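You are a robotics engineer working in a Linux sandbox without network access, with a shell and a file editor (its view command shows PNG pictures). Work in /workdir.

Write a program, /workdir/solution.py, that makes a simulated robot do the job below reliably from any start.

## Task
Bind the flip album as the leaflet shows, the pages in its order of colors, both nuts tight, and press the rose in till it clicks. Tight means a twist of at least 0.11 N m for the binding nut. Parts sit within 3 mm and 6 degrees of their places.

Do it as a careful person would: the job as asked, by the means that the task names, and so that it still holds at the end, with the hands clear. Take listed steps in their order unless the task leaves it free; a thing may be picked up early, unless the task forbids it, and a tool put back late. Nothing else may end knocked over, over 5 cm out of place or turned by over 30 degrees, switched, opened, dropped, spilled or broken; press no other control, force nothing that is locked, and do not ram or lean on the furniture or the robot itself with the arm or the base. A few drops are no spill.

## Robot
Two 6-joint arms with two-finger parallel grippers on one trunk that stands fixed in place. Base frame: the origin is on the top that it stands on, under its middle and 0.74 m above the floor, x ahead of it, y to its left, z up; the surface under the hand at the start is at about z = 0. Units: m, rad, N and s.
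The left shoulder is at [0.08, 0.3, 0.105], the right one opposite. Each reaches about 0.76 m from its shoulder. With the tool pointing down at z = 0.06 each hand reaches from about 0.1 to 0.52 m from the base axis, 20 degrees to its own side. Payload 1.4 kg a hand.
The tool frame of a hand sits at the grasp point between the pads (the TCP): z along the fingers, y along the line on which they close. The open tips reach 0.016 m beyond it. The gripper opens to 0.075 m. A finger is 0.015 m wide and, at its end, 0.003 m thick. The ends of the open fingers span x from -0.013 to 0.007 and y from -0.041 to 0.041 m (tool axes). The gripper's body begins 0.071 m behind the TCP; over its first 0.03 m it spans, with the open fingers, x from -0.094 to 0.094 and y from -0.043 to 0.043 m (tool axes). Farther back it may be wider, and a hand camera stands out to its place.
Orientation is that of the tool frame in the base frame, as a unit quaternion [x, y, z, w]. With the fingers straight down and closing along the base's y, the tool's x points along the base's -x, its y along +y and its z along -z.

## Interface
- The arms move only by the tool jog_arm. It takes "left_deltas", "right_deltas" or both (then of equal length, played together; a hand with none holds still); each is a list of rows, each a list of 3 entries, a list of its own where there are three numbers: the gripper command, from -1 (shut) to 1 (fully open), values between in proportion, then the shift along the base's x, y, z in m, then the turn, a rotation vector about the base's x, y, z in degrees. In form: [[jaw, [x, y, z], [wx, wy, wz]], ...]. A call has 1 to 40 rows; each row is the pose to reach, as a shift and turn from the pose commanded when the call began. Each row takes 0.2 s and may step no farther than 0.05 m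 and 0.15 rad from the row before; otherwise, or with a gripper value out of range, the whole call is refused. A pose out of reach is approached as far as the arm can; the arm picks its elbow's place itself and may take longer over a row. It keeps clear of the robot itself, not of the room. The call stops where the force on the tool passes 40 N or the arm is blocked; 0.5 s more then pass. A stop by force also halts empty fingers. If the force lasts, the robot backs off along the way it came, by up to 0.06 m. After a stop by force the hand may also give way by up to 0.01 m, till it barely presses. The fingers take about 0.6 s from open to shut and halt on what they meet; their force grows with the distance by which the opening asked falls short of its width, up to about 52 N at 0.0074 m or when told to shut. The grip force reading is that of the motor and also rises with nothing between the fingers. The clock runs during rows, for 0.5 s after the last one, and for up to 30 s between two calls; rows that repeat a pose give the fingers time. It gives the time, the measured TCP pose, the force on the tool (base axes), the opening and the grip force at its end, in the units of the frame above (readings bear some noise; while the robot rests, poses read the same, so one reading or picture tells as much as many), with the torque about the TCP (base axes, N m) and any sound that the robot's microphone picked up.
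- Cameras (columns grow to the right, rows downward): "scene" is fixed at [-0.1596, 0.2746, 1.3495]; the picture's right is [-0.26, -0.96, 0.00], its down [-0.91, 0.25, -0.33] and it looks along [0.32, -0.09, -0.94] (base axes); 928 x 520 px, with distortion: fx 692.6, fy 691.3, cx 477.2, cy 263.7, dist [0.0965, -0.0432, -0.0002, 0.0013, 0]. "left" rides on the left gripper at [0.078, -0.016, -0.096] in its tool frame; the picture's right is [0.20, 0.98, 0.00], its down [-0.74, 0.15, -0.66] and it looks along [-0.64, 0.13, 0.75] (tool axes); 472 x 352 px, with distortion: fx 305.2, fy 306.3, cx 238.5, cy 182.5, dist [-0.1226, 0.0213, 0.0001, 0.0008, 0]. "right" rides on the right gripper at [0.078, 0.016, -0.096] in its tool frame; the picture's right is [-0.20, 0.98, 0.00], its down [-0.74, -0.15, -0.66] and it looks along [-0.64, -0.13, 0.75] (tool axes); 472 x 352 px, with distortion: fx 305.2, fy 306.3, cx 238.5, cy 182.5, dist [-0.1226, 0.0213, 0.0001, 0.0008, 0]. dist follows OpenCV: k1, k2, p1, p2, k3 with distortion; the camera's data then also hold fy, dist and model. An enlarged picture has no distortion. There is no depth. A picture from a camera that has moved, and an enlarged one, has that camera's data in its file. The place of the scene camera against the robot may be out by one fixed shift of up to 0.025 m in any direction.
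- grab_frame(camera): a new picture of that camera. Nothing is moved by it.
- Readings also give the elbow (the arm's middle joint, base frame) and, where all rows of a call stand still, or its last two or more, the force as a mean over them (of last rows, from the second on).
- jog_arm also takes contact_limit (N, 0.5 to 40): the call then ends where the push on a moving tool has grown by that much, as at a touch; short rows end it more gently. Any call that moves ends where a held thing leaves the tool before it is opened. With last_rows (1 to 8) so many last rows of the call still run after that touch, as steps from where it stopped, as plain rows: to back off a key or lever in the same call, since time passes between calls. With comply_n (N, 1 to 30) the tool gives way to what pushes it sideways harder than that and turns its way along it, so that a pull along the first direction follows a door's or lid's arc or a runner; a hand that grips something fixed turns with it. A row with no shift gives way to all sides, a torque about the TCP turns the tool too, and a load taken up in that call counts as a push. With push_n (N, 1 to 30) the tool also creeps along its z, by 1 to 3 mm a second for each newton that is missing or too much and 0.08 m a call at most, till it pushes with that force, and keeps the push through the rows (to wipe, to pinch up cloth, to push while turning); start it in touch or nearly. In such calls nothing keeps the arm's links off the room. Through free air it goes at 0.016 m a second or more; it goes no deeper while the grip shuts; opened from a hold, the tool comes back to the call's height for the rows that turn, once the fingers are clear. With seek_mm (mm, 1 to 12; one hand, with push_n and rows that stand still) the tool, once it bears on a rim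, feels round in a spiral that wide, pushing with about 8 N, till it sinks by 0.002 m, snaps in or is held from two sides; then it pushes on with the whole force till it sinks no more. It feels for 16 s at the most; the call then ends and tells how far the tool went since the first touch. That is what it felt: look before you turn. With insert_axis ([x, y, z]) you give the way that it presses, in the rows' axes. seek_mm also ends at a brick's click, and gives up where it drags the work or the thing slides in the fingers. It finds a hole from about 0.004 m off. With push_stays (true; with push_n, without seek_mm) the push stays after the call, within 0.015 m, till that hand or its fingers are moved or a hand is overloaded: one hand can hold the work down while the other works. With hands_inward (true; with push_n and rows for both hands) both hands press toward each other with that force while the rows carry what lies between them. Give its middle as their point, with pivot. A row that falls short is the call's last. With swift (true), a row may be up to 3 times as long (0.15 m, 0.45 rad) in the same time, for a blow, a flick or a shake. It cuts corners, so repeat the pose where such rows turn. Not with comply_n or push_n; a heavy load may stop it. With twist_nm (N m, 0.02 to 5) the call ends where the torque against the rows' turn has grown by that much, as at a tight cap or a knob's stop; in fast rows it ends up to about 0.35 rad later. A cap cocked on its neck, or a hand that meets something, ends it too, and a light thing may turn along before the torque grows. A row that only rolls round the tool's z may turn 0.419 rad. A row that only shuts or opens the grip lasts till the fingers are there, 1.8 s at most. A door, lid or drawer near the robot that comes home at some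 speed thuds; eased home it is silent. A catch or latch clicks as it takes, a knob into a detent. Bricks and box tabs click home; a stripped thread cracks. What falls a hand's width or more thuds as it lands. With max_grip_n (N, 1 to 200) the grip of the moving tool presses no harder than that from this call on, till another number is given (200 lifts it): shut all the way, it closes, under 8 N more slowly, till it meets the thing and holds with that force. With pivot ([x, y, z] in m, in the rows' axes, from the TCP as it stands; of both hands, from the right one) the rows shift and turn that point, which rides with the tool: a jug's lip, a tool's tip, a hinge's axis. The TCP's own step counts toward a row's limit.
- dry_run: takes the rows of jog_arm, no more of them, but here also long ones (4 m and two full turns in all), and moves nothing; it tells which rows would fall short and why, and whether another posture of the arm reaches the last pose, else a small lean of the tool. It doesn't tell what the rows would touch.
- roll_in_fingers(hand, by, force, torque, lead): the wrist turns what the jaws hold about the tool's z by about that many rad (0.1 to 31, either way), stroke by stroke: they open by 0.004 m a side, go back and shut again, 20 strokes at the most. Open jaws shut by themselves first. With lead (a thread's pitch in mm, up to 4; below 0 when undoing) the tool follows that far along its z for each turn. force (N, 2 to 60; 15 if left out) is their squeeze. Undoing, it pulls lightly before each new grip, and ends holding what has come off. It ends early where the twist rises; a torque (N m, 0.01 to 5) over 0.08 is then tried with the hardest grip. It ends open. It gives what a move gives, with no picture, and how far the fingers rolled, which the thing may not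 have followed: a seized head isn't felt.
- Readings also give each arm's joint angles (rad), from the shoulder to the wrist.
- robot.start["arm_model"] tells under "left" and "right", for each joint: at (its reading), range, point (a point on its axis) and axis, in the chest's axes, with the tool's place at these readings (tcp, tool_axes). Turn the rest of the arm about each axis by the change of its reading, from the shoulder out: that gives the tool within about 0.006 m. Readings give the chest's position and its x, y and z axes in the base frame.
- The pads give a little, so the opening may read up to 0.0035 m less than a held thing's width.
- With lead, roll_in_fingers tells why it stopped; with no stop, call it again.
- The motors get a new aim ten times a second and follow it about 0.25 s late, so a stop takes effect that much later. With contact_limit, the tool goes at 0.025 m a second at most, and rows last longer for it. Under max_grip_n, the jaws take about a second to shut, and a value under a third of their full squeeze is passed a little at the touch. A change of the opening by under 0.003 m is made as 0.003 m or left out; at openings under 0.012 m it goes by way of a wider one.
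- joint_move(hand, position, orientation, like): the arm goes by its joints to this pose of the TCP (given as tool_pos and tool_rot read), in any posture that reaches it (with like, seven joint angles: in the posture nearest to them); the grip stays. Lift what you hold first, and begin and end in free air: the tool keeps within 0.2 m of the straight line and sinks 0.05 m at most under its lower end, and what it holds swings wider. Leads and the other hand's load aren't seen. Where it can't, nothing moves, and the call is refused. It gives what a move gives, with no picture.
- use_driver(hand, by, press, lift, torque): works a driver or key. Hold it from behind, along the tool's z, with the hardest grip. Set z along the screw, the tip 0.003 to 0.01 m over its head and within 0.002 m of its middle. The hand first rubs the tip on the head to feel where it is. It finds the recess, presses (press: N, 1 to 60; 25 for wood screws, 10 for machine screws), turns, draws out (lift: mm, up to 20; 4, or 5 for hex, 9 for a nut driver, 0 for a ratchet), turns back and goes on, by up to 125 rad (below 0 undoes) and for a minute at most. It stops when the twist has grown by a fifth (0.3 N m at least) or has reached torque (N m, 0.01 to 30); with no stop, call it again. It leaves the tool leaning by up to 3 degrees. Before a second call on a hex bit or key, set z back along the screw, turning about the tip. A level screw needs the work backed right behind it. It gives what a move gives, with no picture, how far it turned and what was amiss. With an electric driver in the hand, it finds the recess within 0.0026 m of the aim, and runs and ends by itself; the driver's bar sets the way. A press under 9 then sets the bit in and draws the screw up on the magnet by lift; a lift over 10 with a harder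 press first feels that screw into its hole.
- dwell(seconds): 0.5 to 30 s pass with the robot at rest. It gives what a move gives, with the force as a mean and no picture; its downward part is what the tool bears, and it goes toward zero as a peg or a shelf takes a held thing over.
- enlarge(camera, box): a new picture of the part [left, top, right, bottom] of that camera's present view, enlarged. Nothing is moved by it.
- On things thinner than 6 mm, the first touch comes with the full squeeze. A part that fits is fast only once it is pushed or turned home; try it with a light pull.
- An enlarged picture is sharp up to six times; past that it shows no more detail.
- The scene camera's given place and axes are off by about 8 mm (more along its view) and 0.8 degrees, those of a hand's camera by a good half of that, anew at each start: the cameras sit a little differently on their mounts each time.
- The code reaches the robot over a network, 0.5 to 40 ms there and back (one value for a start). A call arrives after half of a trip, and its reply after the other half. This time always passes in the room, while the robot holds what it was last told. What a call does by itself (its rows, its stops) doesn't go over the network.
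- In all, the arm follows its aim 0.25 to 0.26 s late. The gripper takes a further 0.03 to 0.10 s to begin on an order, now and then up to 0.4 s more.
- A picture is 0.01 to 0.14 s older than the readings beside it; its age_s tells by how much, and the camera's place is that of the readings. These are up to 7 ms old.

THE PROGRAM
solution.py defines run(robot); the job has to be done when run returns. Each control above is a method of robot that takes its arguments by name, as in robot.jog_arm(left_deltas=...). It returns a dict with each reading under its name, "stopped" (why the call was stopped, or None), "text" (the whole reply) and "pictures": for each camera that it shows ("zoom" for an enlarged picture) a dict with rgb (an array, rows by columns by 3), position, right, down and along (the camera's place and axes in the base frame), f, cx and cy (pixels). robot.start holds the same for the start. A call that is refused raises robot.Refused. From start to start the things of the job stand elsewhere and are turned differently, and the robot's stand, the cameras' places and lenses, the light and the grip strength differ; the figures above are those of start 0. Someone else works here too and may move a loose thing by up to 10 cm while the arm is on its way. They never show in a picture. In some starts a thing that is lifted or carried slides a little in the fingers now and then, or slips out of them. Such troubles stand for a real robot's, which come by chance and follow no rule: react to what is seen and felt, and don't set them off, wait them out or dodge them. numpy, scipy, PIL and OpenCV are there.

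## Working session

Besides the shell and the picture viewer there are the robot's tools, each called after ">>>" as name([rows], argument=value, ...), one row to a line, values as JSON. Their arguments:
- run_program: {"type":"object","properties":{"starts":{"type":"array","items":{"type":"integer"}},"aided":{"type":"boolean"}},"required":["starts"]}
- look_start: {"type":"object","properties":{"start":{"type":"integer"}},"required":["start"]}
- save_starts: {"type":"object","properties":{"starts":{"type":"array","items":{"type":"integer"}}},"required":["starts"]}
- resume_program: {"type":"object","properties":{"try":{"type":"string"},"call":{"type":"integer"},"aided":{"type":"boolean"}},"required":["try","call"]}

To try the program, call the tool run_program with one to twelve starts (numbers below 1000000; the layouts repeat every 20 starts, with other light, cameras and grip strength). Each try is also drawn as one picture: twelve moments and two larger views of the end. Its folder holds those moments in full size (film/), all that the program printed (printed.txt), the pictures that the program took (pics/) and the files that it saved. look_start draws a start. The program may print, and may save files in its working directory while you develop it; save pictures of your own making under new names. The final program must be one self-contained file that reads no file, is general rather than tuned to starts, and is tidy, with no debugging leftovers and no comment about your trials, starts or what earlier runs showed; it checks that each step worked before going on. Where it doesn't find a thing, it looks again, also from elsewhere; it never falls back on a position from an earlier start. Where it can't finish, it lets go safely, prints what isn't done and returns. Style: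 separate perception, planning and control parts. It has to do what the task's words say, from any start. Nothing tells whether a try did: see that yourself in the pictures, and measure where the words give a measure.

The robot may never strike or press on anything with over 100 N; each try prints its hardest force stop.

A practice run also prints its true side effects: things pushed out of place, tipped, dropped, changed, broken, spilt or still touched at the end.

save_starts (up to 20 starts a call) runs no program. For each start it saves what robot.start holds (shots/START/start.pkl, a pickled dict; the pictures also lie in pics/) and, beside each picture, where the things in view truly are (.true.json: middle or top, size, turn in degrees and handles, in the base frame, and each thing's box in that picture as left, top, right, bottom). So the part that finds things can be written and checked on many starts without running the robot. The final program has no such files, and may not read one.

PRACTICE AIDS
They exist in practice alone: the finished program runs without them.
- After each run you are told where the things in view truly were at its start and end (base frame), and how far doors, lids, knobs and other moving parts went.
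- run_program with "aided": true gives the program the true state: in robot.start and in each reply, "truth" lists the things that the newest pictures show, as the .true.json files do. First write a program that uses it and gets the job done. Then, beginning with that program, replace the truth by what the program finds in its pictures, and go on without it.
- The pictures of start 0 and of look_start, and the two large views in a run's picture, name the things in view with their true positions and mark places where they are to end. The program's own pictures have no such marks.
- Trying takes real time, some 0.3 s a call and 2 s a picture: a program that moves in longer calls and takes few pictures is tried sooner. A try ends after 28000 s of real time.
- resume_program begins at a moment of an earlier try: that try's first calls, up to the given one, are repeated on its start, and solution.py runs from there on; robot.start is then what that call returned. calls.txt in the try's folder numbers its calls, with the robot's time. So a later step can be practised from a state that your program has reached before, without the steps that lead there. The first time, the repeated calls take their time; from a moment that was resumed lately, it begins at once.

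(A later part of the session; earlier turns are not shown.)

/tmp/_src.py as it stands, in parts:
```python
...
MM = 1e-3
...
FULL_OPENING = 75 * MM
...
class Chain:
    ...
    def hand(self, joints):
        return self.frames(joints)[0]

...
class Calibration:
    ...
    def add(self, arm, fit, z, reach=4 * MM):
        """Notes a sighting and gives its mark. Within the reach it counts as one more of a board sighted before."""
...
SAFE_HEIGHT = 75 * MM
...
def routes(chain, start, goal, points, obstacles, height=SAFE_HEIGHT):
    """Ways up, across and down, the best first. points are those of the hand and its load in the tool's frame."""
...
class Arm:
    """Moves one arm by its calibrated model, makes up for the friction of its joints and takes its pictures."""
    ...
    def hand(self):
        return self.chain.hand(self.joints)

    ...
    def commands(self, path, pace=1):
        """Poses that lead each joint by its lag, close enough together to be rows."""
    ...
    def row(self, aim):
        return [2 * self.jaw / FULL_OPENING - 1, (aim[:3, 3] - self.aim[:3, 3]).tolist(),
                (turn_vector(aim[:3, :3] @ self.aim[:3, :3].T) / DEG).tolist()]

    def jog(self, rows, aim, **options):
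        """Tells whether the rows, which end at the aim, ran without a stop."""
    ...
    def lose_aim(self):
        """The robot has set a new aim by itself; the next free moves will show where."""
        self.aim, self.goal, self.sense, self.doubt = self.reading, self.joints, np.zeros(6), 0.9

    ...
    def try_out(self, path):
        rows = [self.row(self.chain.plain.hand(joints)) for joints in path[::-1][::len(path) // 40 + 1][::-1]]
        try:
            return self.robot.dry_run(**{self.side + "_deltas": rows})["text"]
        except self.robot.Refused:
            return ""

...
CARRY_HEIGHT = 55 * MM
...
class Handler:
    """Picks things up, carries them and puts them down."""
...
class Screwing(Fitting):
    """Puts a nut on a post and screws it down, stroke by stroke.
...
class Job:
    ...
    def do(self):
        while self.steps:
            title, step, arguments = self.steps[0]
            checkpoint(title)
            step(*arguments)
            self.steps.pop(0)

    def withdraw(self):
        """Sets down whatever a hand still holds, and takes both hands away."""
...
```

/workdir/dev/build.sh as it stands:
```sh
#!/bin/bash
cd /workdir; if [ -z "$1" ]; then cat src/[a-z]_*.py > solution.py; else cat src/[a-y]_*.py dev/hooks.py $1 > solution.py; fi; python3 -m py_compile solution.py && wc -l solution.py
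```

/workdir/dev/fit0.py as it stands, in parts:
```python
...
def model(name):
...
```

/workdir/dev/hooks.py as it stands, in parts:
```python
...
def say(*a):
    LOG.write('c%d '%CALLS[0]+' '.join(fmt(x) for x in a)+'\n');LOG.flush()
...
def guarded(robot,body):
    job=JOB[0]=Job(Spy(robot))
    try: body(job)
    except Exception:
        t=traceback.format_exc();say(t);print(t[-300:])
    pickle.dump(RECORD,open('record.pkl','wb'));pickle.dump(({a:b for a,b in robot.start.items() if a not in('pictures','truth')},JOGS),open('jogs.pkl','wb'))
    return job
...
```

```bash
cd /workdir; for r in runs/046_*; do grep -B5 SETBACK $r/log.txt | cut -c1-170 | sed "s|^|${r#runs/046_start} |"; done
```

```text
101 c689 close nut 0.9151 60 0.8335 [0.3785 -0.1577 0.0205] 0.346 7.361
101 c697 grip nut 36.05 0.0207 15.9 (0.6 -0.6 -0.1 | -0.2 -0.2 -0.0)
101 c699 held 0.9087 44 (0.1 2.4 0.0 | -0.6 0.7 -0.0)
101 c705 held 0.9722 48 (-0.2 1.4 0.4 | 0.5 -0.4 0.0)
101 c705 posts 0.3105 31 0.1 (1.2 -0.6 0.3 | 0.0 -0.0 -0.7)
101 c705 SETBACK nut 0.0207 [0.2564 0.1343 0.095]
107 c910    dry left hand would fall short: row 1 (row 1: joint 6 at its end (1 is at the shoulder); short by 0.238 m and 1.693 rad; another posture of the arm reaches the la
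107 c912    dry left hand would fall short: row 26, 27, 28, 29, 30 (row 26: joint 6 at its end (1 is at the shoulder); short by 0.007 m and 2.793 rad; another posture of the 
107 c916 held 0.7231 33 (-0.1 -0.7 1.4 | -0.2 2.6 0.0)
107 c916    moved (-0.1 0.2 -0.0 | -0.2 2.6 0.0)
107 c916 posts 0.3567 24 0.5 (0.9 0.1 0.3 | 0.0 0.0 -1.3)
107 c916 SETBACK rose 0.0211 [0.2002 0.1486 0.0725]
107 --
107 c982    press 12 [-1.2 -1.2 13.6] 67.01 []
107 c983    press 16 [-1 -1.8 17.2] 66.6 []
107 c985 held 0.8252 28 (0.2 -0.5 2.0 | -0.4 -1.7 -0.0)
107 c985    moved (0.0 0.9 -0.0 | -0.4 -1.7 -0.0)
107 c985    felt 7.029 [-7.6 0.6 3] [3.5 0.3 8.1]
107 c988 SETBACK rose 0.0211 [0.2017 0.1575 0.0727]
108 c229 grip yellow 19 0.0556 8.5 (1.2 -0.8 0.5 | -0.4 0.4 -0.2)
108 c230 held 0.6689 203 (1.2 -0.1 1.0 | 0.4 -0.0 -0.4)
108 c230 held 0.6689 203 (1.2 -0.1 1.0 | 0.4 -0.0 -0.4)
108 c235 held 0.7568 225 (0.1 -0.1 -0.3 | -0.1 0.1 0.1)
108 c235 posts 0.06324 2 0.2083 (-1.7 0.1 0.0 | -0.0 -0.0 0.0)
108 c235 SETBACK yellow 0.0556 [0.1764 0.2402 0.0734]
108 --
108 c320 held 0.6111 33 (-7.4 -2.4 4.4 | 1.2 11.9 -0.4)
108 c320    in [-7.2 -2.3 11.4 -9.2 -2.3 -7.3]
108 c320 MISSED spacer
108 c323 held 0.3483 23 (5.5 2.0 -5.5 | -1.5 -4.6 0.9)
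108 c323 held 0.3838 21 (5.1 1.9 -6.0 | -1.2 -3.2 1.0)
108 c323 SETBACK spacer 0.0155 [0.1912 0.2317 0.0724]
110 c234 == checkpoint stack the green page
110 c237 sight green 1 330 (2.2 0.2 0.5 | -0.1 -0.4 -0.1) 14.96 0.1684
110 c241 grip green 5 0.0552 14 (-0.2 1.9 -2.0 | -0.1 0.1 -0.1)
110 c242 held 0.9093 291 (-1.0 -0.0 0.0 | 0.6 -0.1 -0.0)
110 c245 !! jog_arm stopped in row 16 (left hand): the held thing left the tool; the commanded pose is now the measured one {'heard': 'thud', 'stopped in row 16 (left hand)':
110 c245 SETBACK green 0.044 [0.3152 0.1255 0.1159]
111 c301 held 0.9349 271 (-0.0 0.1 1.4 | 2.8 -0.4 -0.0)
111 c301    in [-0.8 0.6 -0.2 -0.8 0.9 -0]
111 c301 MISSED blue
111 c304 held 0.8751 262 (0.0 0.0 -0.1 | -0.0 -0.0 -0.0)
111 c304 posts 0.2154 7 0.5357 (0.2 -1.1 -0.1 | 0.0 -0.0 0.1)
111 c304 SETBACK blue 0.0555 [0.2335 0.197 0.071]
13 c811    press 16 [-1.1 -0.7 17.8] 65.63 []
13 c813 held 0.5185 24 (0.1 -0.2 0.0 | -1.1 1.1 -0.0)
13 c813 held 0.4936 22 (0.0 -0.2 0.1 | -1.1 0.9 -0.0)
13 c813    moved (0.1 -0.2 0.0 | -1.1 1.1 -0.0)
13 c813    felt 6.925 [-6.6 0.5 2.9] [-1.8 0.1 7.4]
13 c818 SETBACK rose 0.0216 [0.2263 0.1591 0.0748]
14 c359 == checkpoint stack the blue page
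14 c362 sight blue 1 324 (-0.3 -0.1 -0.3 | 0.5 -0.2 0.2) 14.62 0.7864
14 c366 grip blue 3 0.0557 9.6 (0.1 1.2 -0.1 | 0.1 -0.3 -0.1)
14 c367 held 0.853 263 (1.2 0.0 -0.5 | 0.8 -0.2 -0.1)
14 c370 !! jog_arm stopped in row 6 (left hand): the held thing left the tool; the commanded pose is now the measured one {'stopped in row 6 (left hand)': 'the held thing le
14 c370 SETBACK blue 0.0299 [0.3881 0.1928 0.0802]
14 --
14 c776 close nut 0.9792 69 0.5871 [0.2152 -0.0412 0.0188] 68.88 6.64
14 c783 grip nut 37.67 0.0209 15.1 (0.6 0.3 -1.0 | 0.0 -0.3 0.2)
14 c785 held 0.2625 11 (2.0 -0.1 0.6 | -2.0 -0.7 -0.0)
14 c785 held 0.7435 34 (-0.0 -0.0 3.7 | 0.2 15.2 -0.0)
14 c787 rearrange nut right [0.14 -0.04 0.0132] 33.88 1.122
14 c787 SETBACK nut 0.0209 [0.2208 -0.0403 0.0299]
15 c658 close nut 0.9778 54 0.8065 [0.2796 0.0179 0.0187] 0.4159 5.605
15 c662 grip nut 0 0.0208 14.8 (-0.3 0.5 0.2 | 0.0 -0.1 0.0)
15 c664 held 1 40 (-0.2 0.9 0.1 | 0.1 0.4 -0.0)
15 c670 held 1 39 (0.0 -0.0 -0.1 | -0.0 0.1 0.0)
15 c670 posts 0.3203 33 0.3182 (-1.5 -1.5 0.3 | 0.0 -0.0 -0.9)
15 c670 SETBACK nut 0.0205 [0.2023 0.0748 0.0924]
```

```bash
cd /workdir; grep -H -E "^c[0-9]+    in .*along" runs/046_*/log.txt | sed 's/runs.046_start//; s/.log.txt//' | cut -c1-140
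```

```text
101:c505    in [-0.7 1 4.9] along [0 1.2 -4.9] then [-0.8 0.9 5.2] [1.8 -0.7 7.3]
101:c521    in [1.1 0.8 5.3] along [1.4 -0 -5.3] then [1 0.9 5.3] [2.6 0 6.2]
101:c537    in [-0.0551 0.0689 0.4449] along [0.0016 0.0882 -0.4449] then [-0.1744 -0.094 0.5953] [1.3 0.4 2]
101:c753    in [-0.1 -1.4 0.4] along [-0.7 -1.2 -0.4] then [-0.6 -1.5 0.5] [-2.5 1.5 3.8]
102:c497    in [-0.1 -1 4.9] along [-0.7 -0.7 -4.9] then [-0.2 -0.9 5] [1.8 -1.5 7.7]
102:c512    in [-0.3632 0.3608 -0.1684] along [-0.0331 0.5108 0.1684] then [-0.6606 0.2634 -0.1169] [-0.2 -0.4 1.9]
102:c727    in [-0.2 -0.4 4.2] along [-0.3 -0.3 -4.2] then [-0.3 -0.3 4.3] [2.2 -1.3 4.8]
102:c742    in [-0.2 -0.9 -0.6] along [-0.5 -0.7 0.6] then [-0.4 -1.2 -0.3] [0.4 -0.5 2.5]
103:c450    in [-0.4 0.3 5.1] along [-0.1 0.5 -5.1] then [-0.5 0.3 5.2] [1.5 -1.1 7.2]
103:c461    in [-0.0163 -0.0465 0.0808] along [-0.0425 -0.0251 -0.0808] then [-0.0141 -0.1191 -0.0758] [-0.9 0.7 1.6]
103:c631    in [0.5 0.1 5.8] along [0.5 -0.1 -5.8] then [0.4 -0 5.8] [1.6 1.1 6.4]
103:c643    in [-0.6 -1.1 0.1] along [-0.9 -0.8 -0.1] then [-0.8 -1.1 0.1] [-0.8 1.6 4.3]
106:c500    in [0.1571 -0.3132 0.4803] along [-0.0875 -0.3393 -0.4803] then [0.0431 0.1078 0.2802] [0.7 0.6 2.9]
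106:c703    in [0.0635 0.503 0.1463] along [0.2418 0.4456 -0.1463] then [0.4 0.7 -0.4] [1.3 -0.3 2.6]
107:c434    in [0.6 0.6 5.6] along [0.8 0.1 -5.6] then [0.6 0.5 5.7] [0.4 1.1 7.4]
107:c448    in [-0.2 -1.6 0.8] along [-1.2 -1 -0.8] then [0.1 -1.6 0.8] [0.5 1 1.7]
107:c634    in [-1.3 -1.1 5.8] along [-1.6 -0.6 -5.8] then [-1.2 -1 5.8] [0.6 0.4 7.4]
107:c650    in [-0.7 0.7 5.2] along [-0.5 0.9 -5.2] then [-0.6 0.7 5.2] [-0.1 0.5 5.4]
107:c666    in [0.1 2.3 5.4] along [0.8 2.1 -5.4] then [0.1 2.4 5.4] [0.5 1.2 7.3]
107:c682    in [0.1 0.5 5.3] along [0.3 0.4 -5.3] then [0.3 0.6 5.2] [1.2 0.6 9.3]
107:c698    in [0 0.8 5.3] along [0.3 0.7 -5.3] then [0.1 0.9 5.3] [0.4 1.5 9.1]
107:c714    in [0.9 1.4 5.5] along [1.3 1 -5.5] then [1 1.4 5.5] [0.7 0.5 8.7]
107:c726    in [0 0.2 5.4] along [0.1 0.2 -5.4] then [0.1 0.3 5.4] [0.3 0.6 7.8]
107:c741    in [-0.4 -1.6 0.2] along [-0.9 -1.4 -0.2] then [-0.2 -1.4 0.2] [0.4 1.9 2.9]
108:c718    in [-0.7 1.5 4.6] along [0.5 1.6 -4.6] then [-0.9 1.4 4.8] [1.8 0.4 8.6]
108:c731    in [-0.0977 0.2005 0.011] along [0.0654 0.2132 -0.011] then [1.4 2.4 -2.3] [0.6 0.5 1.7]
108:c940    in [-0.1 -1.1 0.4] along [-0.6 -1 -0.4] then [-0.1 -1.1 0.4] [1.5 -1 5.9]
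111:c482    in [0.5732 0.1468 -0.0709] along [0.5372 -0.248 0.0709] then [3.5 3.5 -3.6] [1.9 -1.1 3.2]
111:c691    in [-0.4 0 5] along [-0.4 0.2 -5] then [-0.5 -0.1 5.2] [2.1 -2 7.6]
111:c707    in [0.4641 0.5891 -0.2094] along [0.6397 0.3915 0.2094] then [0.6264 0.6925 -0.3622] [0.6 0.3 2.7]
13:c428    in [0.0911 -0.2775 -0.07] along [-0.104 -0.2729 0.07] then [2.8 2.4 -3.7] [-0.6 -0.3 1]
13:c635    in [1.5 0 -0.2] along [1.4 -0.5 0.2] then [1.6 0.2 -0.4] [0.6 0.5 2]
14:c564    in [-0.5 1.9 5.2] along [0.7 1.8 -5.2] then [-0.6 1.8 5.4] [2.4 -1.5 4.7]
14:c580    in [-0.4869 0.2877 0.3549] along [-0.201 0.5287 -0.3549] then [-0.5797 0.5559 0.1413] [0.7 0.2 1.3]
14:c870    in [0.4 1.8 4.8] along [1 1.5 -4.8] then [0.3 1.7 5] [2.1 -2 4.9]
14:c886    in [-0.9 1.3 5.2] along [-0.3 1.5 -5.2] then [-0.9 1.2 5.3] [1.1 -2.5 3.9]
14:c901    in [-0.5226 -0.5852 0.2141] along [-0.7 -0.3 -0.2] then [-0.5578 -0.5467 0.2292] [1.2 1.1 1.4]
15:c457    in [-0.6 0.5 4.9] along [-0.2 0.8 -4.9] then [-0.7 0.4 5.1] [1.7 -2.1 7.2]
15:c473    in [0.0884 0.3634 0.4206] along [0.2947 0.2302 -0.4206] then [-0.1239 0.3563 0.4893] [1 0.8 0.9]
15:c714    in [-0.9 1.3 5.4] along [-0.3 1.5 -5.4] then [-1 1.2 5.6] [1.7 -3.2 7.8]
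15:c729    in [-0.6684 0.6796 0.2841] along [-0.3 0.9 -0.3] then [-0.6 1.1 0] [-0.1 -0.6 3.3]
19:c503    in [-0.8 1.3 4.9] along [0.1 1.5 -4.9] then [-0.9 1.2 5] [3.4 -3.9 8.3]
19:c519    in [-0.6709 0.3058 0.0712] along [-0.3522 0.6477 -0.0712] then [-0.6033 0.3661 -0.0427] [0 -0.7 1.6]
19:c729    in [0.2456 -0.0342 0.577] along [0.2164 -0.121 -0.577] then [0.2682 0.1815 0.4332] [0.7 0.2 2.1]
```

```bash
cd /workdir; cat > dev/m2.py <<'E'
RNG=np.random.default_rng();DROPPED=set();CARRIED=[None]
_travel=Arm.travel;_carry=Handler.carry
def carry(self,arm,thing,hand,height=CARRY_HEIGHT):
    CARRIED[0]=thing
    try: _carry(self,arm,thing,hand,height)
    finally: CARRIED[0]=None
def travel(self,joints,points,obstacles,height=SAFE_HEIGHT,**o):
    t=CARRIED[0]
    if t is not None and id(t) not in DROPPED and RNG.random()<.6:
        for path in routes(self.chain,self.goal,joints,points,obstacles,height):
            if "would meet" not in self.try_out(path):
                poses=self.commands(path)
                if len(poses)<6: break
                DROPPED.add(id(t));KEEPALIVE.append(t)
                k=int(RNG.integers(1,min(len(poses),34)));rows=[self.row(a) for a in poses[:k]]
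                self.jaw=min(t.model.width+9*MM,FULL_OPENING);rest=(poses[k:]+poses[-1:]*3)[:3]
                self.jog(rows+[self.row(a) for a in rest],rest[-1]);self.jaw=0;self.lose_aim()
                say('LETGO',t.name,k,len(poses),(self.hand@self.held)[:3,3]);return False
    return _travel(self,joints,points,obstacles,height,**o)
KEEPALIVE=[]
Arm.travel=travel;Handler.carry=carry
Screwing.screw_down=lambda s:None
def body(job):
    try: job.do();print('DONE');say('DONE')
    finally: job.withdraw()
def run(robot):
    guarded(robot,body)
E
dev/build.sh dev/m2.py; python3 dev/lint.py; df -h /workdir | tail -1; du -sh runs
```

```text
2631 solution.py
unknown attrs ['ModuleType', 'Pickler', 'Unpickler', 'WeakSet', 'as_matrix', 'as_rotvec', 'default_rng', 'dry_run', 'enlarge', 'flush', 'format_exc', 'from_matrix', 'from_quat', 'grab_frame', 'integers', 'islice', 'jog_arm', 'lru_cache', 'modules', 'product', 'write']
unused ['resumed', 'run', 'persistent_id', 'persistent_load', 'PICS']
/dev/vda        252G  2.9G   79G   4% /
1.4G	runs
```

>>> run_program(starts=[120,121,122,123,124,125,126,127,128,129,130,131], aided=true)

```text
start 120: the program ran to its end; ended at 734 s after 655 calls; force stops 0; side effects: none; picture: runs/047_start120/film.png
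truly, at the start (base frame, m): back cover middle [0.164, 0.191, 0.031], turned 152.0 degrees; spacer strip middle [0.435, 0.306, 0.017], turned 0.0 degrees; album page middle [0.34, 0.031, 0.019], turned -90.0 degrees; spacer strip middle [0.435, 0.263, 0.017], turned 0.0 degrees; album page middle [0.254, 0.401, 0.019], turned -90.0 degrees; spacer strip middle [0.435, 0.22, 0.017], turned 0.0 degrees; album page middle [0.426, 0.031, 0.019], turned -90.0 degrees; spacer strip middle [0.435, 0.177, 0.017], turned 0.0 degrees; album page middle [0.426, 0.401, 0.019], turned -90.0 degrees; spacer strip middle [0.435, 0.134, 0.017], turned 0.0 degrees; album page middle [0.254, 0.031, 0.017], turned -90.0 degrees; front cover middle [0.34, 0.405, 0.017], turned -90.0 degrees; binding nut middle [0.365, -0.126, 0.015], turned -45.0 degrees; binding nut middle [0.336, -0.183, 0.01], turned 19.0 degrees; paper rose middle [0.207, 0.57, 0.016], turned 97.0 degrees; spacer rest middle [0.435, 0.22, 0.011], turned -90.0 degrees
truly, at the end (base frame, m): album page middle [0.275, 0.216, 0.032], turned -112.0 degrees; spacer strip middle [0.294, 0.212, 0.033], turned -112.0 degrees; album page middle [0.244, 0.233, 0.029], turned -112.0 degrees; spacer strip middle [0.435, 0.134, 0.017], turned 0.0 degrees; album page middle [0.254, 0.031, 0.017], turned -90.0 degrees; front cover middle [0.34, 0.405, 0.017], turned -90.0 degrees; binding nut middle [0.365, -0.126, 0.015], turned -45.0 degrees; binding nut middle [0.336, -0.183, 0.01], turned 19.0 degrees; paper rose middle [0.207, 0.57, 0.016], turned 97.0 degrees; spacer rest middle [0.435, 0.22, 0.011], turned -90.0 degrees; project board middle [0.475, 0.22, 0.003], turned -90.0 degrees; page rest middle [0.34,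 0.405, 0.011], turned -90.0 degrees; leaflet middle [0.656, 0.22, 0.139], turned -90.0 degrees; rose holder middle [0.3, 0.535, 0.013], turned -90.0 degrees; page rest middle [0.34, 0.035, 0.011], turned -90.0 degrees
e 1855, in pick
    view = self.approach(arm, thing, grip)
  File "solution.py", line 1844, in approach
    self.lookout.locate(thing)
    ~~~~~~~~~~~~~~~~~~~^^^^^^^
  File "solution.py", line 1759, in locate
    raise Unfinished(f"cannot find the {thing.name}")
sol.Unfinished: cannot find the back

start 121: the program ran to its end; ended at 1202 s after 989 calls; force stops 0; side effects: none; picture: runs/047_start121/film.png
truly, at the start (base frame, m): back cover middle [0.273, 0.188, 0.033], turned -81.0 degrees; spacer strip middle [0.435, 0.249, 0.017], turned -1.0 degrees; album page middle [0.335, -0.024, 0.019], turned -91.0 degrees; spacer strip middle [0.434, 0.206, 0.017], turned -1.0 degrees; album page middle [0.256, 0.347, 0.019], turned -91.0 degrees; spacer strip middle [0.433, 0.163, 0.017], turned -1.0 degrees; album page middle [0.421, -0.026, 0.019], turned -91.0 degrees; spacer strip middle [0.433, 0.12, 0.017], turned -1.0 degrees; album page middle [0.428, 0.344, 0.019], turned -91.0 degrees; spacer strip middle [0.432, 0.077, 0.017], turned -1.0 degrees; album page middle [0.249, -0.023, 0.017], turned -91.0 degrees; front cover middle [0.342, 0.35, 0.017], turned -91.0 degrees; binding nut middle [0.368, -0.17, 0.015], turned 46.0 degrees; binding nut middle [0.204, -0.192, 0.015], turned -62.0 degrees; paper rose middle [0.387, 0.513, 0.016], turned -135.0 degrees; page rest middle [0.342, 0.35, 0.011], turned -91.0 degrees
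truly, at the end (base frame, m): back cover middle [0.264, 0.169, 0.033], turned -118.0 degrees; spacer strip middle [0.282, 0.159, 0.012], turned 62.0 degrees; album page middle [0.263, 0.165, 0.017], turned -118.0 degrees; spacer strip middle [0.283, 0.16, 0.019], turned 62.0 degrees; album page middle [0.262, 0.165, 0.024], turned -118.0 degrees; spacer strip middle [0.283, 0.159, 0.026], turned -118.0 degrees; album page middle [0.263, 0.166, 0.031], turned -118.0 degrees; spacer strip middle [0.282, 0.16, 0.033], turned -118.0 degrees; album page middle [0.263, 0.165, 0.038], turned -118.0 degrees; spacer strip middle [0.282, 0.16, 0.04], turned 62.0 degrees; album page middle [0.263, 0.166, 0.043], turned -118.0 degrees; front cover middle [0.265, 0.17, 0.047], turned -119.0 degrees; binding nut middle [0.261, 0.12, 0.063], turned 34.0 degrees; binding nut middle [0.303, 0.2, 0.063], turned 126.0 degrees; paper rose middle [0.237, 0.14, 0.055], turned 161.0 degrees; page rest middle [0.342, 0.35, 0.011], turned -91.0 degrees
DONE

start 122: the program ran to its end; ended at 638 s after 541 calls; force stops 0; side effects: none; picture: runs/047_start122/film.png
truly, at the start (base frame, m): back cover middle [0.233, 0.209, 0.033], turned -174.0 degrees; spacer strip middle [0.426, 0.26, 0.017], turned 1.0 degrees; album page middle [0.336, -0.016, 0.019], turned -89.0 degrees; spacer strip middle [0.426, 0.217, 0.017], turned 1.0 degrees; album page middle [0.243, 0.352, 0.019], turned -89.0 degrees; spacer strip middle [0.427, 0.174, 0.017], turned 1.0 degrees; album page middle [0.422, -0.015, 0.019], turned -89.0 degrees; spacer strip middle [0.428, 0.131, 0.017], turned 1.0 degrees; album page middle [0.415, 0.355, 0.019], turned -89.0 degrees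; spacer strip middle [0.429, 0.088, 0.017], turned 1.0 degrees; album page middle [0.25, -0.018, 0.017], turned -89.0 degrees; front cover middle [0.329, 0.358, 0.017], turned -89.0 degrees; binding nut middle [0.213, -0.184, 0.015], turned 172.0 degrees; binding nut middle [0.157, -0.075, 0.009], turned 24.0 degrees; paper rose middle [0.19, 0.487, 0.016], turned -40.0 degrees; page rest middle [0.329, 0.358, 0.011], turned -89.0 degrees
truly, at the end (base frame, m): back cover middle [0.261, 0.172, 0.033], turned -124.0 degrees; spacer strip middle [0.278, 0.161, 0.012], turned -123.0 degrees; album page middle [0.235, 0.162, 0.018], turned -127.0 degrees; spacer strip middle [0.426, 0.214, 0.017], turned 1.0 degrees; album page middle [0.243, 0.352, 0.019], turned -89.0 degrees; spacer strip middle [0.427, 0.171, 0.017], turned 1.0 degrees; album page middle [0.422, -0.015, 0.019], turned -89.0 degrees; spacer strip middle [0.428, 0.128, 0.017], turned 1.0 degrees; album page middle [0.415, 0.355, 0.019], turned -89.0 degrees; spacer strip middle [0.429, 0.085, 0.017], turned 1.0 degrees; album page middle [0.25, -0.018, 0.017], turned -89.0 degrees; front cover middle [0.329, 0.358, 0.017], turned -89.0 degrees; binding nut middle [0.213, -0.184, 0.015], turned 172.0 degrees; binding nut middle [0.157, -0.075, 0.009], turned 24.0 degrees; paper rose middle [0.19, 0.487, 0.016], turned -40.0 degrees; page rest middle [0.329, 0.358, 0.011], turned -89.0 degrees
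e 1855, in pick
    view = self.approach(arm, thing, grip)
  File "solution.py", line 1844, in approach
    self.lookout.locate(thing)
    ~~~~~~~~~~~~~~~~~~~^^^^^^^
  File "solution.py", line 1759, in locate
    raise Unfinished(f"cannot find the {thing.name}")
sol.Unfinished: cannot find the back

start 123: the program ran to its end; ended at 504 s after 364 calls; force stops 0; side effects: none; picture: runs/047_start123/film.png
truly, at the start (base frame, m): back cover middle [0.179, 0.131, 0.032], turned 152.0 degrees; spacer strip middle [0.431, 0.252, 0.017], turned 0.0 degrees; album page middle [0.335, -0.023, 0.019], turned -90.0 degrees; spacer strip middle [0.431, 0.209, 0.017], turned 0.0 degrees; album page middle [0.251, 0.347, 0.019], turned -90.0 degrees; spacer strip middle [0.431, 0.166, 0.017], turned 0.0 degrees; album page middle [0.421, -0.023, 0.019], turned -90.0 degrees; spacer strip middle [0.431, 0.123, 0.017], turned 0.0 degrees; album page middle [0.423, 0.347, 0.019], turned -90.0 degrees; spacer strip middle [0.431, 0.08, 0.017], turned 0.0 degrees; album page middle [0.249, -0.023, 0.017], turned -90.0 degrees; front cover middle [0.337, 0.351, 0.017], turned -90.0 degrees; binding nut middle [0.271, -0.162, 0.015], turned -56.0 degrees; binding nut middle [0.189, -0.178, 0.015], turned 178.0 degrees; paper rose middle [0.332, 0.437, 0.016], turned 60.0 degrees; page rest middle [0.337, 0.351, 0.011], turned -90.0 degrees
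truly, at the end (base frame, m): back cover middle [0.268, 0.166, 0.033], turned -123.0 degrees; spacer strip middle [0.25, 0.18, 0.016], turned -123.0 degrees; album page middle [0.335, -0.023, 0.019], turned -90.0 degrees; spacer strip middle [0.431, 0.209, 0.017], turned 0.0 degrees; album page middle [0.251, 0.347, 0.019], turned -90.0 degrees; spacer strip middle [0.431, 0.166, 0.017], turned 0.0 degrees; album page middle [0.421, -0.023, 0.019], turned -90.0 degrees; spacer strip middle [0.431, 0.123, 0.017], turned 0.0 degrees; album page middle [0.423, 0.347, 0.019], turned -90.0 degrees; spacer strip middle [0.431, 0.08, 0.017], turned 0.0 degrees; album page middle [0.249, -0.023, 0.017], turned -90.0 degrees; front cover middle [0.337, 0.351, 0.017], turned -90.0 degrees; binding nut middle [0.271, -0.162, 0.015], turned -56.0 degrees; binding nut middle [0.189, -0.178, 0.015], turned 178.0 degrees; paper rose middle [0.332, 0.437, 0.016], turned 60.0 degrees; page rest middle [0.337, 0.351, 0.011], turned -90.0 degrees
^^^^^^^^^^^^^^^^^^^^^^^^^^^^^^^^^^^^^^^^^^^^
  File "solution.py", line 2015, in bring
    self.rearrange(thing)
    ~~~~~~~~~~~~~~^^^^^^^
  File "solution.py", line 2006, in rearrange
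    raise Unfinished(f"no way to take hold of the {thing.name}")
sol.Unfinished: no way to take hold of the spacer

start 124: the program ran to its end; ended at 298 s after 311 calls; force stops 0; side effects: none; picture: runs/047_start124/film.png
truly, at the start (base frame, m): back cover middle [0.142, 0.178, 0.03], turned 19.0 degrees; spacer strip middle [0.439, 0.256, 0.017], turned -1.0 degrees; album page middle [0.339, -0.017, 0.019], turned -91.0 degrees; spacer strip middle [0.439, 0.213, 0.017], turned -1.0 degrees; album page middle [0.261, 0.355, 0.019], turned -91.0 degrees; spacer strip middle [0.438, 0.17, 0.017], turned -1.0 degrees; album page middle [0.425, -0.019, 0.019], turned -91.0 degrees; spacer strip middle [0.437, 0.127, 0.017], turned -1.0 degrees; album page middle [0.433, 0.351, 0.019], turned -91.0 degrees; spacer strip middle [0.436, 0.084, 0.017], turned -1.0 degrees; album page middle [0.253, -0.015, 0.017], turned -91.0 degrees; front cover middle [0.347, 0.357, 0.017], turned -91.0 degrees; binding nut middle [0.105, -0.169, 0.009], turned 59.0 degrees; binding nut middle [0.285, -0.121, 0.015], turned 119.0 degrees; paper rose middle [0.359, 0.364, 0.029], turned 99.0 degrees; page rest middle [0.347, 0.357, 0.011], turned -91.0 degrees
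truly, at the end (base frame, m): back cover middle [0.142, 0.178, 0.03], turned 19.0 degrees; spacer strip middle [0.439, 0.256, 0.017], turned -1.0 degrees; album page middle [0.339, -0.017, 0.019], turned -91.0 degrees; spacer strip middle [0.439, 0.213, 0.017], turned -1.0 degrees; album page middle [0.262, 0.355, 0.019], turned -92.0 degrees; spacer strip middle [0.438, 0.17, 0.017], turned -1.0 degrees; album page middle [0.425, -0.019, 0.019], turned -91.0 degrees; spacer strip middle [0.437, 0.127, 0.017], turned -1.0 degrees; album page middle [0.433, 0.351, 0.019], turned -91.0 degrees; album page middle [0.253, -0.015, 0.017], turned -91.0 degrees; front cover middle [0.347, 0.357, 0.017], turned -91.0 degrees; binding nut middle [0.105, -0.169, 0.009], turned 59.0 degrees; binding nut middle [0.285, -0.121, 0.015], turned 119.0 degrees; paper rose middle [0.359, 0.364, 0.029], turned 99.0 degrees; page rest middle [0.347, 0.357, 0.011], turned -91.0 degrees; spacer rest middle [0.438, 0.17, 0.011], turned -91.0 degrees
~~~~~~~~~~~~~~~~~~~~~^^
  File "solution.py", line 2045, in clear_the_way
    self.handler.rearrange(thing)
    ~~~~~~~~~~~~~~~~~~~~~~^^^^^^^
  File "solution.py", line 2006, in rearrange
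    raise Unfinished(f"no way to take hold of the {thing.name}")
sol.Unfinished: no way to take hold of the nut

start 125: the program ran to its end; ended at 178 s after 138 calls; force stops 0; side effects: none; picture: runs/047_start125/film.png
truly, at the start (base frame, m): back cover middle [0.219, 0.189, 0.033], turned 104.0 degrees; spacer strip middle [0.428, 0.311, 0.017], turned 1.0 degrees; album page middle [0.336, 0.035, 0.019], turned -89.0 degrees; spacer strip middle [0.428, 0.268, 0.017], turned 1.0 degrees; album page middle [0.246, 0.404, 0.019], turned -89.0 degrees; spacer strip middle [0.429, 0.225, 0.017], turned 1.0 degrees; album page middle [0.422, 0.036, 0.019], turned -89.0 degrees; spacer strip middle [0.429, 0.182, 0.017], turned 1.0 degrees; album page middle [0.418, 0.406, 0.019], turned -89.0 degrees; spacer strip middle [0.43, 0.139, 0.017], turned 1.0 degrees; album page middle [0.25, 0.034, 0.017], turned -89.0 degrees; front cover middle [0.332, 0.409, 0.017], turned -89.0 degrees; binding nut middle [0.434, -0.069, 0.015], turned -70.0 degrees; binding nut middle [0.189, -0.119, 0.015], turned 114.0 degrees; paper rose middle [0.186, 0.472, 0.016], turned 177.0 degrees; spacer rest middle [0.429, 0.225, 0.011], turned -89.0 degrees
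truly, at the end (base frame, m): back cover middle [0.221, 0.185, 0.033], turned 104.0 degrees; spacer strip middle [0.428, 0.311, 0.017], turned 1.0 degrees; album page middle [0.336, 0.035, 0.019], turned -89.0 degrees; spacer strip middle [0.428, 0.268, 0.017], turned 1.0 degrees; album page middle [0.246, 0.404, 0.019], turned -89.0 degrees; spacer strip middle [0.429, 0.225, 0.017], turned 1.0 degrees; album page middle [0.422, 0.036, 0.019], turned -89.0 degrees; spacer strip middle [0.429, 0.182, 0.017], turned 1.0 degrees; album page middle [0.418, 0.406, 0.019], turned -89.0 degrees; spacer strip middle [0.43, 0.139, 0.017], turned 1.0 degrees; album page middle [0.25, 0.034, 0.017], turned -89.0 degrees; front cover middle [0.332, 0.409, 0.017], turned -89.0 degrees; binding nut middle [0.434, -0.069, 0.015], turned -70.0 degrees; binding nut middle [0.189, -0.119, 0.015], turned 114.0 degrees; paper rose middle [0.186, 0.472, 0.016], turned 177.0 degrees; spacer rest middle [0.429, 0.225, 0.011], turned -89.0 degrees
 2016, in bring
    elif is_done():
         ~~~~~~~^^
  File "solution.py", line 2080, in is_done
    self.find_album()
    ~~~~~~~~~~~~~~~^^
  File "solution.py", line 2067, in find_album
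    raise Unfinished("cannot make out how the album lies")
sol.Unfinished: cannot make out how the album lies

start 126: the program ran to its end; ended at 220 s after 211 calls; force stops 0; side effects: none; picture: runs/047_start126/film.png
truly, at the start (base frame, m): back cover middle [0.162, 0.193, 0.031], turned -153.0 degrees; spacer strip middle [0.432, 0.257, 0.017], turned 0.0 degrees; album page middle [0.338, -0.018, 0.019], turned -90.0 degrees; spacer strip middle [0.432, 0.214, 0.017], turned 0.0 degrees; album page middle [0.25, 0.352, 0.019], turned -90.0 degrees; spacer strip middle [0.432, 0.171, 0.017], turned 0.0 degrees; album page middle [0.424, -0.018, 0.019], turned -90.0 degrees; spacer strip middle [0.432, 0.128, 0.017], turned 0.0 degrees; album page middle [0.422, 0.352, 0.019], turned -90.0 degrees; spacer strip middle [0.432, 0.085, 0.017], turned 0.0 degrees; album page middle [0.252, -0.018, 0.017], turned -90.0 degrees; front cover middle [0.336, 0.356, 0.017], turned -90.0 degrees; binding nut middle [0.225, -0.243, 0.011], turned -28.0 degrees; binding nut middle [0.353, -0.21, 0.015], turned 174.0 degrees; paper rose middle [0.34, 0.455, 0.016], turned -116.0 degrees; page rest middle [0.336, 0.356, 0.011], turned -90.0 degrees
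truly, at the end (base frame, m): back cover middle [0.162, 0.193, 0.031], turned -153.0 degrees; spacer strip middle [0.432, 0.257, 0.017], turned 0.0 degrees; album page middle [0.338, -0.018, 0.019], turned -90.0 degrees; spacer strip middle [0.432, 0.214, 0.017], turned 0.0 degrees; album page middle [0.25, 0.352, 0.019], turned -90.0 degrees; spacer strip middle [0.432, 0.171, 0.017], turned 0.0 degrees; album page middle [0.424, -0.018, 0.019], turned -90.0 degrees; spacer strip middle [0.432, 0.128, 0.017], turned 0.0 degrees; album page middle [0.422, 0.352, 0.019], turned -90.0 degrees; spacer strip middle [0.432, 0.085, 0.017], turned 0.0 degrees; album page middle [0.252, -0.018, 0.017], turned -90.0 degrees; front cover middle [0.336, 0.356, 0.017], turned -90.0 degrees; binding nut middle [0.225, -0.243, 0.011], turned -28.0 degrees; binding nut middle [0.353, -0.21, 0.015], turned 174.0 degrees; paper rose middle [0.34, 0.455, 0.016], turned -116.0 degrees; page rest middle [0.336, 0.356, 0.011], turned -90.0 degrees
91, in survey
    self.locate(thing, [twin.position for twin in self.world.named(name)])
    ~~~~~~~~~~~^^^^^^^^^^^^^^^^^^^^^^^^^^^^^^^^^^^^^^^^^^^^^^^^^^^^^^^^^^^
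  File "solution.py", line 1759, in locate
    raise Unfinished(f"cannot find the {thing.name}")
sol.Unfinished: cannot find the yellow

start 127: the program ran to its end; ended at 595 s after 461 calls; force stops 0; side effects: none; picture: runs/047_start127/film.png
truly, at the start (base frame, m): spacer strip middle [0.424, 0.26, 0.017], turned 0.0 degrees; album page middle [0.328, -0.015, 0.019], turned -90.0 degrees; spacer strip middle [0.424, 0.217, 0.017], turned 0.0 degrees; album page middle [0.243, 0.355, 0.019], turned -90.0 degrees; spacer strip middle [0.424, 0.174, 0.017], turned 0.0 degrees; album page middle [0.414, -0.015, 0.019], turned -90.0 degrees; spacer strip middle [0.424, 0.131, 0.017], turned 0.0 degrees; album page middle [0.415, 0.355, 0.019], turned -90.0 degrees; spacer strip middle [0.424, 0.088, 0.017], turned 0.0 degrees; album page middle [0.242, -0.015, 0.017], turned -90.0 degrees; front cover middle [0.329, 0.359, 0.017], turned -90.0 degrees; binding nut middle [0.381, -0.146, 0.015], turned -55.0 degrees; binding nut middle [0.185, -0.165, 0.015], turned -35.0 degrees; paper rose middle [0.493, 0.383, 0.016], turned -131.0 degrees; page rest middle [0.329, 0.359, 0.011], turned -90.0 degrees; spacer rest middle [0.424, 0.174, 0.011], turned -90.0 degrees
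truly, at the end (base frame, m): back cover middle [0.262, 0.174, 0.033], turned -125.0 degrees; album page middle [0.259, 0.171, 0.018], turned -124.0 degrees; spacer strip middle [0.279, 0.163, 0.019], turned 56.0 degrees; album page middle [0.223, 0.198, 0.018], turned -124.0 degrees; spacer strip middle [0.424, 0.174, 0.017], turned 0.0 degrees; album page middle [0.414, -0.015, 0.019], turned -90.0 degrees; spacer strip middle [0.424, 0.131, 0.017], turned 0.0 degrees; album page middle [0.415, 0.355, 0.019], turned -90.0 degrees; spacer strip middle [0.424, 0.088, 0.017], turned 0.0 degrees; album page middle [0.242, -0.015, 0.017], turned -90.0 degrees; front cover middle [0.329, 0.359, 0.017], turned -90.0 degrees; binding nut middle [0.381, -0.146, 0.015], turned -55.0 degrees; binding nut middle [0.185, -0.165, 0.015], turned -35.0 degrees; paper rose middle [0.493, 0.383, 0.016], turned -131.0 degrees; page rest middle [0.329, 0.359, 0.011], turned -90.0 degrees; spacer rest middle [0.424, 0.174, 0.011], turned -90.0 degrees
^^^^^^^^^^^^^^^^^^^^^^^^^^^^^^^^^^^^^^^^^^^^^^
  File "solution.py", line 2015, in bring
    self.rearrange(thing)
    ~~~~~~~~~~~~~~^^^^^^^
  File "solution.py", line 2006, in rearrange
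    raise Unfinished(f"no way to take hold of the {thing.name}")
sol.Unfinished: no way to take hold of the back

start 128: the program ran to its end; ended at 410 s after 361 calls; force stops 0; side effects: none; picture: runs/047_start128/film.png
truly, at the start (base frame, m): back cover middle [0.215, 0.177, 0.033], turned 5.0 degrees; spacer strip middle [0.385, 0.306, 0.017], turned 0.0 degrees; album page middle [0.29, 0.031, 0.019], turned -90.0 degrees; spacer strip middle [0.385, 0.263, 0.017], turned 0.0 degrees; album page middle [0.204, 0.401, 0.019], turned -90.0 degrees; spacer strip middle [0.385, 0.22, 0.017], turned 0.0 degrees; album page middle [0.376, 0.031, 0.019], turned -90.0 degrees; spacer strip middle [0.385, 0.177, 0.017], turned 0.0 degrees; album page middle [0.376, 0.401, 0.019], turned -90.0 degrees; spacer strip middle [0.385, 0.134, 0.017], turned 0.0 degrees; album page middle [0.204, 0.031, 0.017], turned -90.0 degrees; front cover middle [0.29, 0.405, 0.017], turned -90.0 degrees; binding nut middle [0.143, -0.144, 0.015], turned -127.0 degrees; binding nut middle [0.107, -0.056, 0.009], turned 64.0 degrees; paper rose middle [0.144, 0.462, 0.016], turned -54.0 degrees; spacer rest middle [0.385, 0.22, 0.011], turned -90.0 degrees
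truly, at the end (base frame, m): back cover middle [0.22, 0.223, 0.033], turned -116.0 degrees; spacer strip middle [0.237, 0.214, 0.012], turned -116.0 degrees; album page middle [0.244, 0.143, 0.019], turned -105.0 degrees; spacer strip middle [0.385, 0.263, 0.017], turned 0.0 degrees; album page middle [0.204, 0.401, 0.019], turned -90.0 degrees; spacer strip middle [0.385, 0.22, 0.017], turned 0.0 degrees; album page middle [0.376, 0.031, 0.019], turned -90.0 degrees; spacer strip middle [0.385, 0.177, 0.017], turned 0.0 degrees; album page middle [0.376, 0.401, 0.019], turned -90.0 degrees; spacer strip middle [0.385, 0.134, 0.017], turned 0.0 degrees; album page middle [0.204, 0.031, 0.017], turned -90.0 degrees; front cover middle [0.29, 0.405, 0.017], turned -90.0 degrees; binding nut middle [0.143, -0.144, 0.015], turned -127.0 degrees; binding nut middle [0.107, -0.056, 0.009], turned 64.0 degrees; paper rose middle [0.144, 0.462, 0.016], turned -54.0 degrees; spacer rest middle [0.385, 0.22, 0.011], turned -90.0 degrees
e 1855, in pick
    view = self.approach(arm, thing, grip)
  File "solution.py", line 1844, in approach
    self.lookout.locate(thing)
    ~~~~~~~~~~~~~~~~~~~^^^^^^^
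  File "solution.py", line 1759, in locate
    raise Unfinished(f"cannot find the {thing.name}")
sol.Unfinished: cannot find the back

start 129: the program ran to its end; ended at 367 s after 270 calls; force stops 0; side effects: none; picture: runs/047_start129/film.png
truly, at the start (base frame, m): back cover middle [0.265, 0.217, 0.033], turned -57.0 degrees; spacer strip middle [0.44, 0.301, 0.017], turned -1.0 degrees; album page middle [0.342, 0.027, 0.019], turned -91.0 degrees; spacer strip middle [0.44, 0.258, 0.017], turned -1.0 degrees; album page middle [0.26, 0.398, 0.019], turned -91.0 degrees; spacer strip middle [0.439, 0.215, 0.017], turned -1.0 degrees; album page middle [0.428, 0.026, 0.019], turned -91.0 degrees; spacer strip middle [0.439, 0.172, 0.017], turned -1.0 degrees; album page middle [0.432, 0.396, 0.019], turned -91.0 degrees; spacer strip middle [0.438, 0.129, 0.017], turned -1.0 degrees; album page middle [0.256, 0.028, 0.017], turned -91.0 degrees; front cover middle [0.346, 0.401, 0.017], turned -91.0 degrees; binding nut middle [0.1, -0.025, 0.009], turned 0.0 degrees; binding nut middle [0.284, -0.069, 0.015], turned 15.0 degrees; paper rose middle [0.323, 0.648, 0.011], turned 58.0 degrees; spacer rest middle [0.439, 0.215, 0.011], turned -91.0 degrees
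truly, at the end (base frame, m): back cover middle [0.154, 0.556, 0.03], turned 112.0 degrees; spacer strip middle [0.157, 0.549, 0.013], turned 117.0 degrees; album page middle [0.342, 0.027, 0.019], turned -91.0 degrees; spacer strip middle [0.44, 0.256, 0.017], turned 0.0 degrees; album page middle [0.26, 0.398, 0.019], turned -91.0 degrees; spacer strip middle [0.439, 0.213, 0.017], turned -1.0 degrees; album page middle [0.428, 0.026, 0.019], turned -91.0 degrees; spacer strip middle [0.439, 0.17, 0.017], turned -1.0 degrees; album page middle [0.432, 0.396, 0.019], turned -91.0 degrees; spacer strip middle [0.439, 0.127, 0.017], turned 0.0 degrees; album page middle [0.256, 0.028, 0.017], turned -91.0 degrees; front cover middle [0.346, 0.401, 0.017], turned -91.0 degrees; binding nut middle [0.1, -0.025, 0.009], turned 0.0 degrees; binding nut middle [0.284, -0.069, 0.015], turned 15.0 degrees; paper rose middle [0.323, 0.648, 0.011], turned 58.0 degrees; spacer rest middle [0.439, 0.212, 0.011], turned -90.0 degrees
^^^^^^^^^^^^^^^^^^^^^^^^^^^^^^^^^^^^^^^^^^^^
  File "solution.py", line 2015, in bring
    self.rearrange(thing)
    ~~~~~~~~~~~~~~^^^^^^^
  File "solution.py", line 2006, in rearrange
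    raise Unfinished(f"no way to take hold of the {thing.name}")
sol.Unfinished: no way to take hold of the spacer

start 130: the program ran to its end; ended at 1247 s after 1098 calls; force stops 0; side effects: none; picture: runs/047_start130/film.png
truly, at the start (base frame, m): back cover middle [0.18, 0.143, 0.032], turned 148.0 degrees; spacer strip middle [0.435, 0.256, 0.017], turned 0.0 degrees; album page middle [0.34, -0.019, 0.019], turned -90.0 degrees; spacer strip middle [0.435, 0.213, 0.017], turned 0.0 degrees; album page middle [0.254, 0.351, 0.019], turned -90.0 degrees; spacer strip middle [0.435, 0.17, 0.017], turned 0.0 degrees; album page middle [0.426, -0.019, 0.019], turned -90.0 degrees; spacer strip middle [0.435, 0.127, 0.017], turned 0.0 degrees; album page middle [0.426, 0.351, 0.019], turned -90.0 degrees; spacer strip middle [0.435, 0.084, 0.017], turned 0.0 degrees; album page middle [0.254, -0.019, 0.017], turned -90.0 degrees; front cover middle [0.34, 0.355, 0.017], turned -90.0 degrees; binding nut middle [0.141, -0.092, 0.009], turned -31.0 degrees; paper rose middle [0.224, 0.481, 0.016], turned -125.0 degrees; page rest middle [0.34, 0.355, 0.011], turned -90.0 degrees; spacer rest middle [0.435, 0.17, 0.011], turned -90.0 degrees
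truly, at the end (base frame, m): back cover middle [0.27, 0.182, 0.033], turned -120.0 degrees; spacer strip middle [0.287, 0.171, 0.012], turned -120.0 degrees; album page middle [0.267, 0.179, 0.017], turned -121.0 degrees; spacer strip middle [0.286, 0.172, 0.019], turned 59.0 degrees; album page middle [0.268, 0.178, 0.024], turned -120.0 degrees; spacer strip middle [0.287, 0.171, 0.026], turned -121.0 degrees; album page middle [0.267, 0.179, 0.031], turned -120.0 degrees; spacer strip middle [0.287, 0.172, 0.033], turned 60.0 degrees; album page middle [0.267, 0.179, 0.038], turned -120.0 degrees; album page middle [0.268, 0.179, 0.043], turned -121.0 degrees; front cover middle [0.269, 0.183, 0.047], turned -121.0 degrees; binding nut middle [0.264, 0.133, 0.063], turned -76.0 degrees; binding nut middle [0.31, 0.211, 0.063], turned 108.0 degrees; paper rose middle [0.24, 0.153, 0.055], turned 5.0 degrees; page rest middle [0.34, 0.355, 0.011], turned -90.0 degrees; spacer rest middle [0.435, 0.17, 0.011], turned -90.0 degrees
DONE

start 131: the program ran to its end; ended at 1308 s after 1094 calls; force stops 0; side effects: none; picture: runs/047_start131/film.png
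truly, at the start (base frame, m): back cover middle [0.176, 0.191, 0.031], turned -28.0 degrees; spacer strip middle [0.446, 0.251, 0.017], turned -1.0 degrees; album page middle [0.345, -0.021, 0.019], turned -91.0 degrees; spacer strip middle [0.445, 0.208, 0.017], turned -1.0 degrees; album page middle [0.268, 0.351, 0.019], turned -91.0 degrees; spacer strip middle [0.444, 0.165, 0.017], turned -1.0 degrees; album page middle [0.431, -0.023, 0.019], turned -91.0 degrees; spacer strip middle [0.443, 0.122, 0.017], turned -1.0 degrees; album page middle [0.44, 0.346, 0.019], turned -91.0 degrees; spacer strip middle [0.442, 0.079, 0.017], turned -1.0 degrees; album page middle [0.259, -0.019, 0.017], turned -91.0 degrees; front cover middle [0.354, 0.353, 0.017], turned -91.0 degrees; binding nut middle [0.28, -0.2, 0.015], turned -23.0 degrees; binding nut middle [0.201, -0.19, 0.015], turned 76.0 degrees; page rest middle [0.354, 0.353, 0.011], turned -91.0 degrees; spacer rest middle [0.444, 0.165, 0.011], turned -91.0 degrees
truly, at the end (base frame, m): back cover middle [0.269, 0.178, 0.033], turned -117.0 degrees; spacer strip middle [0.288, 0.169, 0.012], turned -117.0 degrees; album page middle [0.267, 0.175, 0.017], turned -117.0 degrees; spacer strip middle [0.288, 0.169, 0.019], turned -117.0 degrees; album page middle [0.267, 0.175, 0.024], turned -117.0 degrees; spacer strip middle [0.288, 0.169, 0.026], turned 63.0 degrees; album page middle [0.267, 0.175, 0.031], turned -117.0 degrees; spacer strip middle [0.287, 0.169, 0.033], turned -118.0 degrees; album page middle [0.267, 0.175, 0.038], turned -117.0 degrees; spacer strip middle [0.288, 0.169, 0.04], turned 63.0 degrees; album page middle [0.268, 0.175, 0.043], turned -117.0 degrees; front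 cover middle [0.269, 0.179, 0.047], turned -117.0 degrees; binding nut middle [0.267, 0.129, 0.063], turned -37.0 degrees; binding nut middle [0.308, 0.209, 0.063], turned 15.0 degrees; paper rose middle [0.242, 0.148, 0.055], turned -144.0 degrees; page rest middle [0.354, 0.353, 0.011], turned -91.0 degrees
DONE
```

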